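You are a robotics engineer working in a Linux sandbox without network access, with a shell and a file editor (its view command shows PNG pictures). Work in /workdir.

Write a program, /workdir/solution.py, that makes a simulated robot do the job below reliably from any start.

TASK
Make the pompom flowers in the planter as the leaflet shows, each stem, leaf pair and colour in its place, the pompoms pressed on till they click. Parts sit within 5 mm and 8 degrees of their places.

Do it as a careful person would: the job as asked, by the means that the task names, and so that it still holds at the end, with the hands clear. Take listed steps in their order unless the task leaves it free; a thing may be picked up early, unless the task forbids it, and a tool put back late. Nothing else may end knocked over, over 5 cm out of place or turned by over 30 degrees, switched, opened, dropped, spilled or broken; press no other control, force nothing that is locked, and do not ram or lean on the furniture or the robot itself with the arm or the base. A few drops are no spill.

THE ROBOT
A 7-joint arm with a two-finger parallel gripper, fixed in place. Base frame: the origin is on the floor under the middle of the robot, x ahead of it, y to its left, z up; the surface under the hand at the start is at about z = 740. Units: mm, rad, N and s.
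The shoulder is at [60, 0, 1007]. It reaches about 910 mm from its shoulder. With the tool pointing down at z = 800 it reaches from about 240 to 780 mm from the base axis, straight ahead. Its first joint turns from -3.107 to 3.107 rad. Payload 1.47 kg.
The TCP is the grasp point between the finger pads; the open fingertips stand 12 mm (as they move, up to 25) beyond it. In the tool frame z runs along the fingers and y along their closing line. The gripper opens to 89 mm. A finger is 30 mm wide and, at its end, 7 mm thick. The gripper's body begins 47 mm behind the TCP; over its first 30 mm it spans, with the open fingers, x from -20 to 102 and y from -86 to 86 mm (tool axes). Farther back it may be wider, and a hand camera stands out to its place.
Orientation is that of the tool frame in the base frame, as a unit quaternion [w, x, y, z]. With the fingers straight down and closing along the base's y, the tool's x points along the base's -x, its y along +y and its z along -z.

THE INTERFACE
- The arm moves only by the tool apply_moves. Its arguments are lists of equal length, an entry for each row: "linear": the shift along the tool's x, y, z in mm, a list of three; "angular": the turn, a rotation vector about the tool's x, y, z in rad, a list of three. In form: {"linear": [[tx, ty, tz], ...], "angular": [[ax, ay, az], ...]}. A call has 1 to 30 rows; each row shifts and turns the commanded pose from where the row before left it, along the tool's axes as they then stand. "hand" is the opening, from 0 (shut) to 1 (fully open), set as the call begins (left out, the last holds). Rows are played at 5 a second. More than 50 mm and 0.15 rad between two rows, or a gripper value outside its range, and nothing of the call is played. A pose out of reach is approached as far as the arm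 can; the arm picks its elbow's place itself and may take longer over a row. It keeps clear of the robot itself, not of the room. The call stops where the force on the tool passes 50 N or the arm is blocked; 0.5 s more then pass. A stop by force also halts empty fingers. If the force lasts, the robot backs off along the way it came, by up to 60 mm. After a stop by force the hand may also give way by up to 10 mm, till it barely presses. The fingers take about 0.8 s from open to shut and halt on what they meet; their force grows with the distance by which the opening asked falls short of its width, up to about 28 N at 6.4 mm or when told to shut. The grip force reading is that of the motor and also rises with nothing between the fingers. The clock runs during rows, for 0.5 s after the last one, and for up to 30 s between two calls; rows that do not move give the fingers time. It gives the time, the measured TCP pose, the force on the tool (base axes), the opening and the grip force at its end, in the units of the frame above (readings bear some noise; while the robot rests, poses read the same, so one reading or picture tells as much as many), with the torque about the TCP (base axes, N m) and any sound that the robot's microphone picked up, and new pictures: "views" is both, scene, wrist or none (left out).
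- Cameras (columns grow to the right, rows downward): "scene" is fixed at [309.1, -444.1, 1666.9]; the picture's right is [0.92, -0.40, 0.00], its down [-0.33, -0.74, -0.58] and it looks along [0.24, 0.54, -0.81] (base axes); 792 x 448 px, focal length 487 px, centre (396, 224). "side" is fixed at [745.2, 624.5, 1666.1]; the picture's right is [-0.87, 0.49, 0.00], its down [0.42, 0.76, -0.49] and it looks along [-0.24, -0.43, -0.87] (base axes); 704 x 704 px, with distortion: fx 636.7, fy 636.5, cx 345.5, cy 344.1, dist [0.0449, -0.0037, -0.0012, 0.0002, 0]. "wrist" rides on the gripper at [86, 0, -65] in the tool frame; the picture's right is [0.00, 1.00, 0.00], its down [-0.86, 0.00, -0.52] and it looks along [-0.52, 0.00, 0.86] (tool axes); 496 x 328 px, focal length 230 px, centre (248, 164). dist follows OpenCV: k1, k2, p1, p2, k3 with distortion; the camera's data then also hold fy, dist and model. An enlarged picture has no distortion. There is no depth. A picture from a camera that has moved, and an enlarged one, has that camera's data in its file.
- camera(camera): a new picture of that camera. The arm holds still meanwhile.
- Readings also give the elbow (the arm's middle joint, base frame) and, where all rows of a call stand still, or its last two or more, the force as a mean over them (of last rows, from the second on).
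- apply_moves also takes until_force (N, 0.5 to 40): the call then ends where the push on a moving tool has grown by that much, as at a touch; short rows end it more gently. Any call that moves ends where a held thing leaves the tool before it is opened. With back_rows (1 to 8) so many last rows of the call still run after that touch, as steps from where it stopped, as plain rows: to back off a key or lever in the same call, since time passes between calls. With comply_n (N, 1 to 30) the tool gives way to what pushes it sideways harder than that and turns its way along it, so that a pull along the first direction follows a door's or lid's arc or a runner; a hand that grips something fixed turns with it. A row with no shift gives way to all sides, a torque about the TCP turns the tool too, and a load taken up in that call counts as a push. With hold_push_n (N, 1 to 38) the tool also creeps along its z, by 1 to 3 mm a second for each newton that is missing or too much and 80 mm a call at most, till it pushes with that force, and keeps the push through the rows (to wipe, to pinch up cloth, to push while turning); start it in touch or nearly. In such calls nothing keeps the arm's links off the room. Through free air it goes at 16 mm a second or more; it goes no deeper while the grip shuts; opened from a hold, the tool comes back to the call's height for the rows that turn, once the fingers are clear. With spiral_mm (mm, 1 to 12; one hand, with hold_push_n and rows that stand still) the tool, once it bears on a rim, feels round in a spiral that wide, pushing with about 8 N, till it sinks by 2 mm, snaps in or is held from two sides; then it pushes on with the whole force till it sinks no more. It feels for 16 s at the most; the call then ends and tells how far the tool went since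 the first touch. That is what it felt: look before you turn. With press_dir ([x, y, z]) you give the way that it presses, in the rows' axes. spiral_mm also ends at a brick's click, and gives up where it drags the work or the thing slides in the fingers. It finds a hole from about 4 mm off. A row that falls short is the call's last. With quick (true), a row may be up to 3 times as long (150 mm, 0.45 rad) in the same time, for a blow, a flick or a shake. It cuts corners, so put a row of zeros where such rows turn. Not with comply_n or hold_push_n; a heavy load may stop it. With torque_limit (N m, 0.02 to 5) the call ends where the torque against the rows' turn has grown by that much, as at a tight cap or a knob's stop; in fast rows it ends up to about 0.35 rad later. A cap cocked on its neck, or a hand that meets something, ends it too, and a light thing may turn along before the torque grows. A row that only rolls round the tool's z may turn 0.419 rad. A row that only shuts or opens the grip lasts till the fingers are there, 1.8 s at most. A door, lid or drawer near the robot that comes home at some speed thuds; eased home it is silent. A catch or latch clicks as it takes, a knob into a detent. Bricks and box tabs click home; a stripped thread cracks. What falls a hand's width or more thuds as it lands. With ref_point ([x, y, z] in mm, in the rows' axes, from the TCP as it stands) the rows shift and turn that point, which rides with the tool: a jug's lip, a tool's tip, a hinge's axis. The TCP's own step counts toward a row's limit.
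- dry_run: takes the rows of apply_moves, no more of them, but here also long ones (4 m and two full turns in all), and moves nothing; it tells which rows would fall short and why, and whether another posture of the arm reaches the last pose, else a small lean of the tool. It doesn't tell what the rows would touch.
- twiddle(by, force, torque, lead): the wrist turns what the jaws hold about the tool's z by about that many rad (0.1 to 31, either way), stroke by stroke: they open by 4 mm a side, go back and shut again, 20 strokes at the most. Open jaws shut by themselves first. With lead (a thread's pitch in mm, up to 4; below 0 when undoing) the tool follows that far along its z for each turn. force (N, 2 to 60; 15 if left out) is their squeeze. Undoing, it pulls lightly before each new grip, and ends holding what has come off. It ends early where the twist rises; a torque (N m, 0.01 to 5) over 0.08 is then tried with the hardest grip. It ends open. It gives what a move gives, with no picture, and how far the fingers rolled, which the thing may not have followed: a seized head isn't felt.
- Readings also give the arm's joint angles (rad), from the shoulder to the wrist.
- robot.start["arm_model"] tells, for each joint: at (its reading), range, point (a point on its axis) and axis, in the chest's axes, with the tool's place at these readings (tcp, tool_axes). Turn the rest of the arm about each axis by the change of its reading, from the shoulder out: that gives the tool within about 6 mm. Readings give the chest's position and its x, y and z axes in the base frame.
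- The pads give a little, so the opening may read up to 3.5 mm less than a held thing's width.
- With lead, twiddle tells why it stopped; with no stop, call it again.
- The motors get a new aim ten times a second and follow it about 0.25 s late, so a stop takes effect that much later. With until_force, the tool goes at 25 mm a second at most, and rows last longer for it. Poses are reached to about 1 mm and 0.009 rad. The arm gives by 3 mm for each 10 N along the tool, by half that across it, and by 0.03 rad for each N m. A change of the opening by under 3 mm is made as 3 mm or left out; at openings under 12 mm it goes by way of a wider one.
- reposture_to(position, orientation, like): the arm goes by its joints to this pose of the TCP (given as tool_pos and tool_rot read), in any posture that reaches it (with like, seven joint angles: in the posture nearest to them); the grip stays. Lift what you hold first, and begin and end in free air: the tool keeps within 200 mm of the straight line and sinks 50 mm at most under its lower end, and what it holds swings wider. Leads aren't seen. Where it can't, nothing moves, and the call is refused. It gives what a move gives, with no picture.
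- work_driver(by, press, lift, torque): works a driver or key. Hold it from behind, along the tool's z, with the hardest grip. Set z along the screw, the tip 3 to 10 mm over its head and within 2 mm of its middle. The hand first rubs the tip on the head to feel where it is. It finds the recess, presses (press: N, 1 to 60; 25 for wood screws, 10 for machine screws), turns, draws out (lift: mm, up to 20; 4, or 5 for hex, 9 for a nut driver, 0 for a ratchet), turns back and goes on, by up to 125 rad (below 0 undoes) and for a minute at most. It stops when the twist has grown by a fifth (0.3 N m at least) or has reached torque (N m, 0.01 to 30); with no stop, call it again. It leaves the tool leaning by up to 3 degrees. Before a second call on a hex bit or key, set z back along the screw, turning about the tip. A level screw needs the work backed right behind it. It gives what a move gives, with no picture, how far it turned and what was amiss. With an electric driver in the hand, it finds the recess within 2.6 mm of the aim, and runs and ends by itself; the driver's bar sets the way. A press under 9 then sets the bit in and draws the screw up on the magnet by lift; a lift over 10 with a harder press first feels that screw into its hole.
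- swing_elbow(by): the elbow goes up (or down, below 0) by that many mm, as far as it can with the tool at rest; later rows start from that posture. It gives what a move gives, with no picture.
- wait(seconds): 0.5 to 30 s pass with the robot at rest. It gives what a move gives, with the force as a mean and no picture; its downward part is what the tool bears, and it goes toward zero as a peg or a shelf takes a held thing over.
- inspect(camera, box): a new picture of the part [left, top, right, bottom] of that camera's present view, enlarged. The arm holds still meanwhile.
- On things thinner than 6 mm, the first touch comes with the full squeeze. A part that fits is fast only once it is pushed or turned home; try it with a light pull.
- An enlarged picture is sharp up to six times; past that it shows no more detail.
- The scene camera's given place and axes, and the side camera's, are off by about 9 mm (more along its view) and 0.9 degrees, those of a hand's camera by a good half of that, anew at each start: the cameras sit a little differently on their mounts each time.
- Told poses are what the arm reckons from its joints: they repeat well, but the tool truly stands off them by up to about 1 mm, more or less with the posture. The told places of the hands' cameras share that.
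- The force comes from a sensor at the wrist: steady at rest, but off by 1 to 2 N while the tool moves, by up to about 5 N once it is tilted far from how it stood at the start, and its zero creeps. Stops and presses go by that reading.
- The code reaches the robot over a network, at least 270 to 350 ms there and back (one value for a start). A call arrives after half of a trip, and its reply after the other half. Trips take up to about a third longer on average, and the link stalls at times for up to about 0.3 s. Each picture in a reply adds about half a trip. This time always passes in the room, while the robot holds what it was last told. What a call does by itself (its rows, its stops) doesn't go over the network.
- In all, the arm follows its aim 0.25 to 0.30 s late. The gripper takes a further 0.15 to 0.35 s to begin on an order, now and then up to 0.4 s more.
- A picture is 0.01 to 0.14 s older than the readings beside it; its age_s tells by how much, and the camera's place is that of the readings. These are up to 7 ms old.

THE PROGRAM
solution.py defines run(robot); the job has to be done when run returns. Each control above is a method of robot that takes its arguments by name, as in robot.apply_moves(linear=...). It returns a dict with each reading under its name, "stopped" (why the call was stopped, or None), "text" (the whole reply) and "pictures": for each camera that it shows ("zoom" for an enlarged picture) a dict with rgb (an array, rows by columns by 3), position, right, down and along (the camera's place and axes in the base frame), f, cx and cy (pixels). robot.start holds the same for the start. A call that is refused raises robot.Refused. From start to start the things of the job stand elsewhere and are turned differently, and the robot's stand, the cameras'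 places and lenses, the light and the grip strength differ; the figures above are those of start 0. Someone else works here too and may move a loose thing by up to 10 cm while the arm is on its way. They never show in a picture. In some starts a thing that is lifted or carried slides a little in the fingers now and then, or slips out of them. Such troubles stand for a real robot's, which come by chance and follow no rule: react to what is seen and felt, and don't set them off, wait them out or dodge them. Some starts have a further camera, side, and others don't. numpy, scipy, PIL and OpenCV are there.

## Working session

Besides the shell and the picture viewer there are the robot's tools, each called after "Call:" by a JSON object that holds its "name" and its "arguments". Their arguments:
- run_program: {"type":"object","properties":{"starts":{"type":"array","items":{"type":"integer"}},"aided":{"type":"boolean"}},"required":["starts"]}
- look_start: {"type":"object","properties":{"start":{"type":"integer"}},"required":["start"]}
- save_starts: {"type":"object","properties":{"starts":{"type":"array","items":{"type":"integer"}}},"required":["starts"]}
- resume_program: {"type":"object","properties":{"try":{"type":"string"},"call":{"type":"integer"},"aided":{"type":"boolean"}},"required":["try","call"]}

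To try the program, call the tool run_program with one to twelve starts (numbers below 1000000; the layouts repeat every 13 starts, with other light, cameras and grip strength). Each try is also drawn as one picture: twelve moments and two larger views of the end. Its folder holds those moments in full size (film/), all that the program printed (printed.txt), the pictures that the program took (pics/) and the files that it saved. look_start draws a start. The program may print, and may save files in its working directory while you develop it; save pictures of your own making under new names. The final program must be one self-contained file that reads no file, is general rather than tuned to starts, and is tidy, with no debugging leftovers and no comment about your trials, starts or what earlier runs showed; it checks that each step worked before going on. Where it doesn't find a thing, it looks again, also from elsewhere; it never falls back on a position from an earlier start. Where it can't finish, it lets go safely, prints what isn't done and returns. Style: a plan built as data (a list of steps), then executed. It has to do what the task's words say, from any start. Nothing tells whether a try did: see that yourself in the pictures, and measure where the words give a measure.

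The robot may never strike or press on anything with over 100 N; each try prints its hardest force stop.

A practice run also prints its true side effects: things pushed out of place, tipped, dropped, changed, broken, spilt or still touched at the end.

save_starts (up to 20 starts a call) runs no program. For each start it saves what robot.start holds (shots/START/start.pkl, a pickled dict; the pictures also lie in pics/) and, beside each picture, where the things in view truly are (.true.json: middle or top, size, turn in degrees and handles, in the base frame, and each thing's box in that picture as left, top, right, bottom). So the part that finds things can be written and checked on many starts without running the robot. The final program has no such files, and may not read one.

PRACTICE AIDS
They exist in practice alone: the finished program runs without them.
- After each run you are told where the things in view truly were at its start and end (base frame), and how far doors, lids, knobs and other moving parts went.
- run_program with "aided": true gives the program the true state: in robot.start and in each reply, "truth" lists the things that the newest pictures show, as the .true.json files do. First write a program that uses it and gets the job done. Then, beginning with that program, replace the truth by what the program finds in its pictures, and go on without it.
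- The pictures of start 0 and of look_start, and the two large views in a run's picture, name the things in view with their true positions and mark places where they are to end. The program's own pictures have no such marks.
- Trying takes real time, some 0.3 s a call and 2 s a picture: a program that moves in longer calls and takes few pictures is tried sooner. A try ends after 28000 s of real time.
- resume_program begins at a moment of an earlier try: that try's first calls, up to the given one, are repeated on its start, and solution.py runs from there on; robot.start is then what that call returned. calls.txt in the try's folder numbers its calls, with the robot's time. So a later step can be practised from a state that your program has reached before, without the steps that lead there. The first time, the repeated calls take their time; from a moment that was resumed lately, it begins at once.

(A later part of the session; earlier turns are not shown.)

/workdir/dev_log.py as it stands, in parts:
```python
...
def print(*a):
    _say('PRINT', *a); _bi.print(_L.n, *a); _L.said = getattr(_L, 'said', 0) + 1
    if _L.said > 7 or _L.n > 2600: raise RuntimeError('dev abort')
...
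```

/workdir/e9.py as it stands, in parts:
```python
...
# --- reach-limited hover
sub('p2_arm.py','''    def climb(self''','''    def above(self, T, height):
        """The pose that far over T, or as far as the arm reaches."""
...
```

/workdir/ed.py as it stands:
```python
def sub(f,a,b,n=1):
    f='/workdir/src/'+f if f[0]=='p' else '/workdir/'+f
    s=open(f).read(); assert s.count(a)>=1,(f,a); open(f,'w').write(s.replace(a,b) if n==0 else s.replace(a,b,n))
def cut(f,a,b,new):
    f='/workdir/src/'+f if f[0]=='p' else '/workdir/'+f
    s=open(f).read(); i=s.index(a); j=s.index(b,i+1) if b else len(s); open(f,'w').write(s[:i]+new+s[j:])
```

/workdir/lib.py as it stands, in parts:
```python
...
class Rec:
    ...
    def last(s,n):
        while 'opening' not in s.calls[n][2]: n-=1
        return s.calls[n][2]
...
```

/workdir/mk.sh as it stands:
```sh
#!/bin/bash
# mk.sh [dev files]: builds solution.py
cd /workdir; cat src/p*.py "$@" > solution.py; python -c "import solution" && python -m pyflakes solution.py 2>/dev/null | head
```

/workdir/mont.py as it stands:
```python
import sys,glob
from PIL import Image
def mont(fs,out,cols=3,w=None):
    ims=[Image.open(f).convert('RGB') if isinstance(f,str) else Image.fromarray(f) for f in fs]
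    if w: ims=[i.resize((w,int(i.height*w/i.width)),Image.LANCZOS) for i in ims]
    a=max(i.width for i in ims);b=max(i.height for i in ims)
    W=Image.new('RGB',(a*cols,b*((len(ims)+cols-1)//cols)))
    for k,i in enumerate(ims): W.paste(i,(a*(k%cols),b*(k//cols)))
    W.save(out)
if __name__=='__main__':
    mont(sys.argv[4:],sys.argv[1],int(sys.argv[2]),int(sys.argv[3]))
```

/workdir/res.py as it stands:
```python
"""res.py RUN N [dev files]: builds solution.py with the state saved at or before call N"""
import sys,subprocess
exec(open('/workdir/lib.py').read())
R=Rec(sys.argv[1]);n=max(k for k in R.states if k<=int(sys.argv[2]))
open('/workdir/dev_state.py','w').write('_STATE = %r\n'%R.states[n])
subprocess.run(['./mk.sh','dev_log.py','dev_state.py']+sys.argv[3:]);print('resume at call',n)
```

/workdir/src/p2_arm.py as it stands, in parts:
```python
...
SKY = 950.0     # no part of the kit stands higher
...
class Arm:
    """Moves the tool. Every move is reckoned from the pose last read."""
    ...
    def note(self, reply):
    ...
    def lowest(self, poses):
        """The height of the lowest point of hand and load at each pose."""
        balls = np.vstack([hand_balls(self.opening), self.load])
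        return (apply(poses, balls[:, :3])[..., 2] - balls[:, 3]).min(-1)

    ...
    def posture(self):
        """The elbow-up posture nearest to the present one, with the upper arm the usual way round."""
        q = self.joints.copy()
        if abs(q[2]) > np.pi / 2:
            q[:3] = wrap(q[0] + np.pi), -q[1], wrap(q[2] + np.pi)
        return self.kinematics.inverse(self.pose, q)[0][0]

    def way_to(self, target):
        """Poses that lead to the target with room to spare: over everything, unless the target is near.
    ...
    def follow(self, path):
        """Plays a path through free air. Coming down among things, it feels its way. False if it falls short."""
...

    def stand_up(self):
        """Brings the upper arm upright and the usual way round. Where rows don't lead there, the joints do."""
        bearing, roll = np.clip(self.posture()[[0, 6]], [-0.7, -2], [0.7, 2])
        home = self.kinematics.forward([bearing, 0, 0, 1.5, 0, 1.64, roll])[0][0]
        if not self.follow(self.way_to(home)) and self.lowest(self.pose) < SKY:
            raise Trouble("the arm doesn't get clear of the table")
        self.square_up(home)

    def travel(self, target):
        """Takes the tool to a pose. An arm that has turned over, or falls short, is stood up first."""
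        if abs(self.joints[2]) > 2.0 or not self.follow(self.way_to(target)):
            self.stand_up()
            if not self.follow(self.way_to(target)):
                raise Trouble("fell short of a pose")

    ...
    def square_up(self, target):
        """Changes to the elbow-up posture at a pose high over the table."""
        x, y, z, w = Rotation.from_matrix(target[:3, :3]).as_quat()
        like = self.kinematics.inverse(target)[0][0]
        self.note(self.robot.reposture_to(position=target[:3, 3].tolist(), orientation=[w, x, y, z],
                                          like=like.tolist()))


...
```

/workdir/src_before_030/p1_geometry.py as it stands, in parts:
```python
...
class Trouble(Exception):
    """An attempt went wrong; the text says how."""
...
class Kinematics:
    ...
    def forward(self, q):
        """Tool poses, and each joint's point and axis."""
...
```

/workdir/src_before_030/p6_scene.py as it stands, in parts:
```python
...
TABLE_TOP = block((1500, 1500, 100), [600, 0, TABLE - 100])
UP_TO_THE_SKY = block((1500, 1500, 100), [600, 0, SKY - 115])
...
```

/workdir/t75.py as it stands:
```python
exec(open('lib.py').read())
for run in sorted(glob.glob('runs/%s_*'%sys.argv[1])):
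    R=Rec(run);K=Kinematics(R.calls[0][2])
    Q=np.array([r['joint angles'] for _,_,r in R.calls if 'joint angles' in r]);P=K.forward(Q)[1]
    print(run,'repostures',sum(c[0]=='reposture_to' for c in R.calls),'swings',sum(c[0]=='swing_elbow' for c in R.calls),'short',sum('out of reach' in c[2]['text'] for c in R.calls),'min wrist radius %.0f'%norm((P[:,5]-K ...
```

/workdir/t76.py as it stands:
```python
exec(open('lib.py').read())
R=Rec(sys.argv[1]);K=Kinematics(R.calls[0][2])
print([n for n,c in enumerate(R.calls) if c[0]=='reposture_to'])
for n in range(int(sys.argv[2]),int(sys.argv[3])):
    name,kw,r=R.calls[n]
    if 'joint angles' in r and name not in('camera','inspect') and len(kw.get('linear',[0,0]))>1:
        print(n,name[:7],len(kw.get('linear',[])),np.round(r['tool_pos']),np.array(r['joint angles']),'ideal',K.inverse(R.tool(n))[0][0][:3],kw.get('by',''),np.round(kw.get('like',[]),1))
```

```bash
cd /workdir && python - <<'E'
exec(open('lib.py').read())
R=Rec('033_start209');print(R.calls[705][2]['text']);print(R.calls[705][1])
R=Rec('033_start206');
for n,c in enumerate(R.calls):
    if c[0]=='reposture_to': print(n,R.last(n-1)['joint angles'],c[2]['joint angles'],np.round(c[1]['like'],2))
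E
cat > dev_probe.py <<'E'


def run(robot):
    np.set_printoptions(precision=2, suppress=True, linewidth=200)
    arm = Arm(robot, lambda: [TABLE_TOP, UP_TO_THE_SKY])
    K = arm.kinematics
    def go(q):
        T = K.forward(q)[0][0]
        x, y, z, w = Rotation.from_matrix(T[:3, :3]).as_quat()
        try:
            r = arm.note(robot.reposture_to(position=T[:3, 3].tolist(), orientation=[w, x, y, z], like=list(map(float, q))))
            print('asked', np.array(q), 't', r['t'], r['tool_pos'], np.array(r['joint angles']), r['stopped'], r['text'].splitlines()[0][:100])
        except robot.Refused as e:
            print('asked', np.array(q), 'refused', str(e)[:200])
    print(arm.joints)
    flipped = [1.75, 0, -2.45, 1.5, 0, 1.64, -0.41]
    for q in ([-0.7, 0.05, 0, 1.45, 0, 1.64, -0.41], [-0.7, 0.15, 0, 1.35, 0, 1.64, -0.41], [-0.7, 0.3, 0, 1.1, 0, 1.74, -0.41], [-0.7, -0.25, 0, 1.75, 0, 1.64, -0.41],
              [-0.5, 0, 0, 1.5, 0, 1.64, -0.41]):
        go(q)
        if abs(arm.joints[2]) < 1.5:
            go([1.75, -0.2, -2.45, 1.3, 0, 1.64, -0.41])
        arm.follow(arm.way_to(K.forward(flipped)[0][0])); print('  back', arm.joints)
E
./mk.sh dev_probe.py
```

```text
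t: 1718.2
tool_pos: [415.1, -299.5, 1154.9]
tool_rot: [0.0, 0.99, -0.144, 0.0]
wrist_force: [-0.9, 0.6, 0.1]
wrist_torque: [-0.08, -0.15, 0.01]
opening: 57.2
gripper_force: 0.0
joint angles: [1.754, 0.0, -2.456, 1.499, 0.0, 1.642, -0.412]
elbow: [100.1, -33.9, 1300.1]
chest position: [-0.1, 0.1, 1007.2]
chest axes: [[1.0, 0.0, 0.0], [0.0, 1.0, 0.0], [0.0, 0.0, 1.0]]
{'position': [415.6253676085543, -299.59974159963076, 1155.0781051630759], 'orientation': [np.float64(0.0004215246165409466), np.float64(0.9898320356123461), np.float64(-0.1422390216355408), np.float64(0.0006513959480334806)], 'like': [-0.7000007968002974, -1.4489591311611051e-10, 7.967292518342464e-07, 1.5000000001548413, 5.077046787233766e-11, 1.639999999979003, -0.4145147515111165]}
2 [1.194, -0.653, -0.627, 2.168, -0.363, 1.531, -2.452] [0.119, -0.188, 0.002, 1.976, -0.003, 1.358, -1.445] [ 0.12 -0.19  0.    1.98 -0.    1.35 -1.45]
865 [-2.374, 0.019, 2.213, 1.515, -0.012, 1.63, 0.075] [-2.37, -0.005, 2.201, 1.497, 0.002, 1.641, 0.066] [-0.17 -0.    0.    1.5   0.    1.64  0.07]
877 [-2.316, 0.014, 2.152, 1.513, -0.016, 1.628, 0.042] [-2.318, -0.002, 2.138, 1.499, 0.005, 1.641, 0.028] [-0.18 -0.    0.    1.5   0.    1.64  0.03]
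```

Call:
{"name": "resume_program", "arguments": {"try": "033_start209", "call": 704, "aided": false}}

```text
start 209: the program ran to its end; ended at 1755 s after 13 calls; force stops 0; side effects: none; picture: runs/034_start209/film.png
truly, at the start (base frame, mm): wooden planter middle [573.0, -73.0, 765.0], turned 21.0 degrees; medium stem middle [566.0, 232.0, 807.0], turned -90.0 degrees; leaf pair middle [649.0, 302.0, 755.0], turned 166.0 degrees; long stem middle [734.0, 231.0, 823.0], turned -90.0 degrees; leaf pair middle [648.0, 160.0, 749.0], turned -176.0 degrees; short stem middle [678.0, 231.0, 790.0], turned -90.0 degrees; long stem middle [510.0, 232.0, 823.0], turned -90.0 degrees; leaf pair middle [584.0, 379.0, 756.0], turned 94.0 degrees; medium stem middle [622.0, 231.0, 807.0], turned -90.0 degrees; leaf pair middle [506.0, 300.0, 756.0], turned 28.0 degrees; pompom head middle [571.0, -395.0, 766.0], turned -156.0 degrees; pompom head middle [706.0, -429.0, 766.0], turned 89.0 degrees; pompom head middle [673.0, -248.0, 766.0], turned -77.0 degrees; pompom head middle [615.0, -305.0, 766.0], turned -39.0 degrees; pompom head middle [467.0, -421.0, 766.0], turned -141.0 degrees
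truly, at the end (base frame, mm): wooden planter middle [573.0, -73.0, 765.0], turned 21.0 degrees; medium stem middle [688.0, -28.0, 827.0], turned -104.0 degrees; leaf pair middle [515.0, -95.0, 847.0], turned 165.0 degrees; long stem middle [515.0, -95.0, 843.0], turned -116.0 degrees; leaf pair middle [457.0, -118.0, 834.0], turned -124.0 degrees; short stem middle [573.0, -73.0, 810.0], turned -132.0 degrees; long stem middle [631.0, -50.0, 843.0], turned -136.0 degrees; leaf pair middle [631.0, -50.0, 847.0], turned 167.0 degrees; medium stem middle [458.0, -118.0, 827.0], turned -135.0 degrees; leaf pair middle [688.0, -28.0, 834.0], turned 57.0 degrees; pompom head middle [571.0, -395.0, 766.0], turned -156.0 degrees; pompom head middle [706.0, -429.0, 766.0], turned 89.0 degrees; pompom head middle [573.0, -73.0, 862.0], turned -121.0 degrees; pompom head middle [615.0, -305.0, 766.0], turned -39.0 degrees; pompom head middle [467.0, -421.0, 766.0], turned -141.0 degrees
[ 1.76 -0.01 -2.46  1.49 -0.    1.65 -0.41]
asked [-0.7   0.05  0.    1.45  0.    1.64 -0.41] t 1718.2 [427.0, -308.7, 1153.0] [ 2.38 -0.05 -3.08  1.45 -0.    1.64 -0.41] None t: 1718.2
  back [ 2.37  0.   -3.07  1.51  0.    1.64 -0.41]
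asked [-0.7   0.15  0.    1.35  0.    1.64 -0.41] t 1724.3 [449.0, -327.0, 1143.6] [-0.65  0.15 -0.05  1.35  0.01  1.64 -0.42] None t: 1724.3
asked [ 1.75 -0.2  -2.45  1.3   0.    1.64 -0.41] t 1728.0 [438.4, -351.1, 1161.2] [ 1.63 -0.23 -2.3   1.3  -0.04  1.64 -0.38] None t: 1728.0
  back [ 1.56 -0.01 -2.26  1.5  -0.01  1.65 -0.41]
asked [-0.7   0.3   0.    1.1   0.    1.74 -0.41] t 1733.8 [470.4, -346.4, 1159.4] [-0.7   0.3   0.01  1.1  -0.01  1.74 -0.41] None t: 1733.8
asked [ 1.75 -0.2  -2.45  1.3   0.    1.64 -0.41] t 1737.5 [438.1, -351.0, 1161.0] [ 1.65 -0.22 -2.32  1.3  -0.03  1.64 -0.39] None t: 1737.5
  back [ 1.58  0.   -2.29  1.5   0.01  1.64 -0.42]
asked [-0.7  -0.25  0.    1.75  0.    1.64 -0.41] t 1743.3 [359.0, -251.6, 1158.9] [-0.67 -0.25 -0.02  1.75 -0.01  1.64 -0.4 ] None t: 1743.3
asked [ 1.75 -0.2  -2.45  1.3   0.    1.64 -0.41] t 1747.0 [437.8, -351.2, 1161.1] [ 1.66 -0.22 -2.33  1.3  -0.03  1.64 -0.39] None t: 1747.0
  back [ 1.59  0.   -2.29  1.5  -0.01  1.64 -0.4 ]
asked [-0.5   0.    0.    1.5   0.    1.64 -0.41] t 1752.8 [468.3, -222.7, 1155.1] [ 1.65  0.   -2.15  1.5   0.    1.64 -0.41] None t: 1752.8
  back [ 1.5   0.   -2.2   1.5   0.    1.64 -0.41]
```

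```bash
cd /workdir && python - <<'E'
exec(open('ed.py').read())
cut('p2_arm.py','    def stand_up(self):','    def travel(self',
'''    def stand_up(self):
        """Stands the upper arm up, where it can turn without swinging the elbow, and leans it forward
        the usual way round. Where rows don't lead that far, the joints do."""
        bearing, roll = np.clip(self.posture()[[0, 6]], [-0.7, -2], [0.7, 2])
        upright, leaning = self.kinematics.forward([[bearing, 0, 0, 1.5, 0, 1.64, roll],
                                                    [bearing, 0.3, 0, 1.1, 0, 1.74, roll]])[0]
        if not self.follow(self.way_to(upright)) and self.lowest(self.pose) < SKY:
            raise Trouble("the arm doesn't get clear of the table")
        self.square_up(leaning)

''')
E
grep -n "square_up" src/*.py dev_log.py | cut -c1-170; python res.py 033_start209 690
```

```text
src/p2_arm.py:167:        self.square_up(leaning)
src/p2_arm.py:185:    def square_up(self, target):
src/p9_build.py:242:    arm.square_up(pose(hand_down(np.pi / 2 * np.sign(-arm.joints[6])), [480, arm.pose[1, 3] / 2, SKY + 110]))
dev_log.py:102:        self.scene.__dict__.update(d); self.scene.unhandy = list(d.get("unhandy", [])); self.arm.square_up = lambda T: None
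resume at call 679
```

```bash
cd /workdir && sed -i 's/self.arm.square_up = lambda T: None/self.arm.square_up = lambda T: self.arm.__dict__.pop("square_up")/' dev_log.py && python res.py 033_start209 690
```

```text
resume at call 679
```

Call:
{"name": "resume_program", "arguments": {"try": "033_start209", "call": 679, "aided": true}}

```text
start 209: the program ran to its end; ended at 2778 s after 390 calls; force stops 0; side effects: none; picture: runs/035_start209/film.png
truly, at the start (base frame, mm): wooden planter middle [573.0, -73.0, 765.0], turned 21.0 degrees; medium stem middle [566.0, 232.0, 807.0], turned -90.0 degrees; leaf pair middle [649.0, 302.0, 755.0], turned 166.0 degrees; long stem middle [734.0, 231.0, 823.0], turned -90.0 degrees; leaf pair middle [648.0, 160.0, 749.0], turned -176.0 degrees; short stem middle [678.0, 231.0, 790.0], turned -90.0 degrees; long stem middle [510.0, 232.0, 823.0], turned -90.0 degrees; leaf pair middle [584.0, 379.0, 756.0], turned 94.0 degrees; medium stem middle [622.0, 231.0, 807.0], turned -90.0 degrees; leaf pair middle [506.0, 300.0, 756.0], turned 28.0 degrees; pompom head middle [571.0, -395.0, 766.0], turned -156.0 degrees; pompom head middle [706.0, -429.0, 766.0], turned 89.0 degrees; pompom head middle [673.0, -248.0, 766.0], turned -77.0 degrees; pompom head middle [615.0, -305.0, 766.0], turned -39.0 degrees; pompom head middle [467.0, -421.0, 766.0], turned -141.0 degrees
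truly, at the end (base frame, mm): wooden planter middle [573.0, -73.0, 765.0], turned 21.0 degrees; medium stem middle [689.0, -28.0, 827.0], turned -110.0 degrees; leaf pair middle [515.0, -96.0, 847.0], turned 165.0 degrees; long stem middle [515.0, -96.0, 843.0], turned -117.0 degrees; leaf pair middle [457.0, -118.0, 834.0], turned -124.0 degrees; short stem middle [573.0, -73.0, 810.0], turned -132.0 degrees; long stem middle [631.0, -51.0, 843.0], turned -136.0 degrees; leaf pair middle [631.0, -51.0, 847.0], turned 168.0 degrees; medium stem middle [457.0, -118.0, 827.0], turned -135.0 degrees; leaf pair middle [689.0, -28.0, 834.0], turned 58.0 degrees; pompom head middle [689.0, -28.0, 895.0], turned -146.0 degrees; pompom head middle [631.0, -51.0, 928.0], turned 161.0 degrees; pompom head middle [573.0, -73.0, 862.0], turned -121.0 degrees; pompom head middle [515.0, -96.0, 928.0], turned -134.0 degrees; pompom head middle [457.0, -118.0, 895.0], turned -141.0 degrees
390 All five flowers are built.
turns 1 calls 390 pics 97 sim 2777 real 814 cpu 48
```

```bash
cd /workdir; python t75.py 035; python t76.py 035_start209 10 45 | cut -c1-170; ./mk.sh; awk 'length>120' solution.py; diff final_candidate_2.py solution.py; cp solution.py final_candidate_3.py
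```

```text
runs/035_start209 repostures 1 swings 3 short 0 min wrist radius 229 max q3 2.71 elbow x min -10
[28]
10 apply_m 8 [ 395. -435.  978.] [-0.73  0.44 -0.46  1.49  0.58  1.51  0.8 ] ideal [-1.09  0.4   0.  ]  []
11 apply_m 8 [ 393. -436.  822.] [-0.74  0.61 -0.41  1.68  0.68  1.21  0.64] ideal [-1.07  0.57  0.  ]  []
13 apply_m 30 [ 561. -211.  979.] [-0.21  0.39 -0.02  1.52 -0.4   1.44 -0.84] ideal [-0.22  0.39 -0.  ]  []
14 apply_m 8 [ 563. -209.  821.] [-0.21  0.56 -0.04  1.73 -0.45  1.09 -0.68] ideal [-0.24  0.56 -0.  ]  []
16 apply_m 21 [ 618. -259.  957.] [-0.15  0.38 -0.24  1.64 -0.2   0.96  0.69] ideal [-0.35  0.38 -0.  ]  []
17 apply_m 20 [ 641. -336.  957.] [ 0.    0.41 -0.55  1.86  0.29  0.34  2.45] ideal [-0.51  0.35 -0.01]  []
18 apply_m 9 [ 550. -281.  802.] [-0.25  0.43 -0.17  2.33  0.44 -0.21  2.31] ideal [-0.19  0.43 -0.33]  []
22 apply_m 18 [ 476. -283. 1012.] [ 1.71  0.23 -2.33  2.2   0.17  0.74  1.34] ideal [-0.58 -0.16 -0.  ]  []
23 apply_m 17 [ 526. -384.  958.] [ 1.84 -0.63 -2.27  1.41 -0.48  1.32 -0.15] ideal [-0.69  0.47  0.  ]  []
24 swing_e 0 [ 527. -385.  958.] [ 2.13 -0.51 -2.71  1.43 -0.21  1.25 -0.3 ] ideal [-0.69  0.47  0.  ] 19.895555217307447 []
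25 apply_m 6 [ 525. -385.  851.] [ 2.04 -0.63 -2.62  1.59 -0.36  1.02 -0.21] ideal [-0.69  0.57 -0.  ]  []
27 apply_m 14 [ 414. -300. 1155.] [ 1.79  0.01 -2.5   1.5   0.01  1.64 -0.43] ideal [-0.7  -0.01  0.  ]  []
28 repostu 0 [ 471. -346. 1160.] [-0.7   0.3  -0.01  1.1   0.    1.74 -0.42] ideal [-0.7   0.29  0.  ]  [-0.7  0.3  0.   1.1 -0.   1.7 -0.4]
29 apply_m 7 [ 570. -395.  971.] [-0.65  0.65 -0.01  1.11  0.    1.38 -0.39] ideal [-0.66  0.65 -0.  ]  []
30 apply_m 7 [ 570. -394.  823.] [-0.65  0.75 -0.01  1.38  0.01  1.02 -0.4 ] ideal [-0.66  0.75 -0.  ]  []
32 apply_m 9 [ 571. -395.  780.] [-0.65  0.82 -0.01  1.4   0.01  0.93 -0.4 ] ideal [-0.66  0.82 -0.  ]  []
37 apply_m 11 [ 570. -395.  824.] [-0.65  0.75 -0.01  1.38  0.01  1.02 -0.4 ] ideal [-0.66  0.75 -0.  ]  []
39 apply_m 13 [ 326. -402.  785.] [-0.79  0.34 -0.19  2.2   0.12  0.61 -0.02] ideal [-0.99  0.33  0.  ]  []
40 apply_m 14 [ 326. -402.  768.] [-0.8   0.38 -0.19  2.2   0.13  0.57 -0.04] ideal [-0.99  0.37  0.  ]  []
43 apply_m 11 [ 326. -401.  818.] [-0.78  0.26 -0.21  2.19  0.09  0.7  -0.01] ideal [-0.99  0.26  0.  ]  []
44 apply_m 12 [ 388. -422.  979.] [-0.73  0.21 -0.2   1.75  0.04  1.18 -0.24] ideal [-0.91  0.21 -0.  ]  []
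290a291
>         self.fell_short = "out of reach" in reply["text"]
296c297
<         """Runs through the poses of path, a row each, till a call is stopped."""
---
>         """Runs through the poses of path, a row each, till a call is stopped or falls short."""
301c302
<             if reply["stopped"]:
---
>             if reply["stopped"] or self.fell_short:
410c411
<         """Plays a path through free air. Coming down among things, it feels its way."""
---
>         """Plays a path through free air. Coming down among things, it feels its way. False if it falls short."""
418,419c419,431
<         if norm(self.pose[:3, 3] - path[-1, :3, 3]) > 12:
<             raise Trouble("fell short of a pose")
---
>                 if self.fell_short:
>                     break
>         return norm(self.pose[:3, 3] - path[-1, :3, 3]) < 12
> 
>     def stand_up(self):
>         """Stands the upper arm up, where it can turn without swinging the elbow, and leans it forward
>         the usual way round. Where rows don't lead that far, the joints do."""
>         bearing, roll = np.clip(self.posture()[[0, 6]], [-0.7, -2], [0.7, 2])
>         upright, leaning = self.kinematics.forward([[bearing, 0, 0, 1.5, 0, 1.64, roll],
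>                                                     [bearing, 0.3, 0, 1.1, 0, 1.74, roll]])[0]
>         if not self.follow(self.way_to(upright)) and self.lowest(self.pose) < SKY:
>             raise Trouble("the arm doesn't get clear of the table")
>         self.square_up(leaning)
422,428c434,438
<         """Takes the tool to a pose. An upper arm that has turned over is first stood up and turned back."""
<         if abs(self.joints[2]) > 2.0:
<             bearing, roll = np.clip(self.posture()[[0, 6]], [-0.7, -2], [0.7, 2])
<             home = self.kinematics.forward([bearing, 0, 0, 1.5, 0, 1.64, roll])[0][0]
<             self.follow(self.way_to(home))
<             self.square_up(home)
<         self.follow(self.way_to(target))
---
>         """Takes the tool to a pose. An arm that has turned over, or falls short, is stood up first."""
>         if abs(self.joints[2]) > 2.0 or not self.follow(self.way_to(target)):
>             self.stand_up()
>             if not self.follow(self.way_to(target)):
>                 raise Trouble("fell short of a pose")
607a618
>         cost += 15 * np.maximum(0, -0.3 - postures[:, 1])   # with the wrist over the shoulder, the elbow strays
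```

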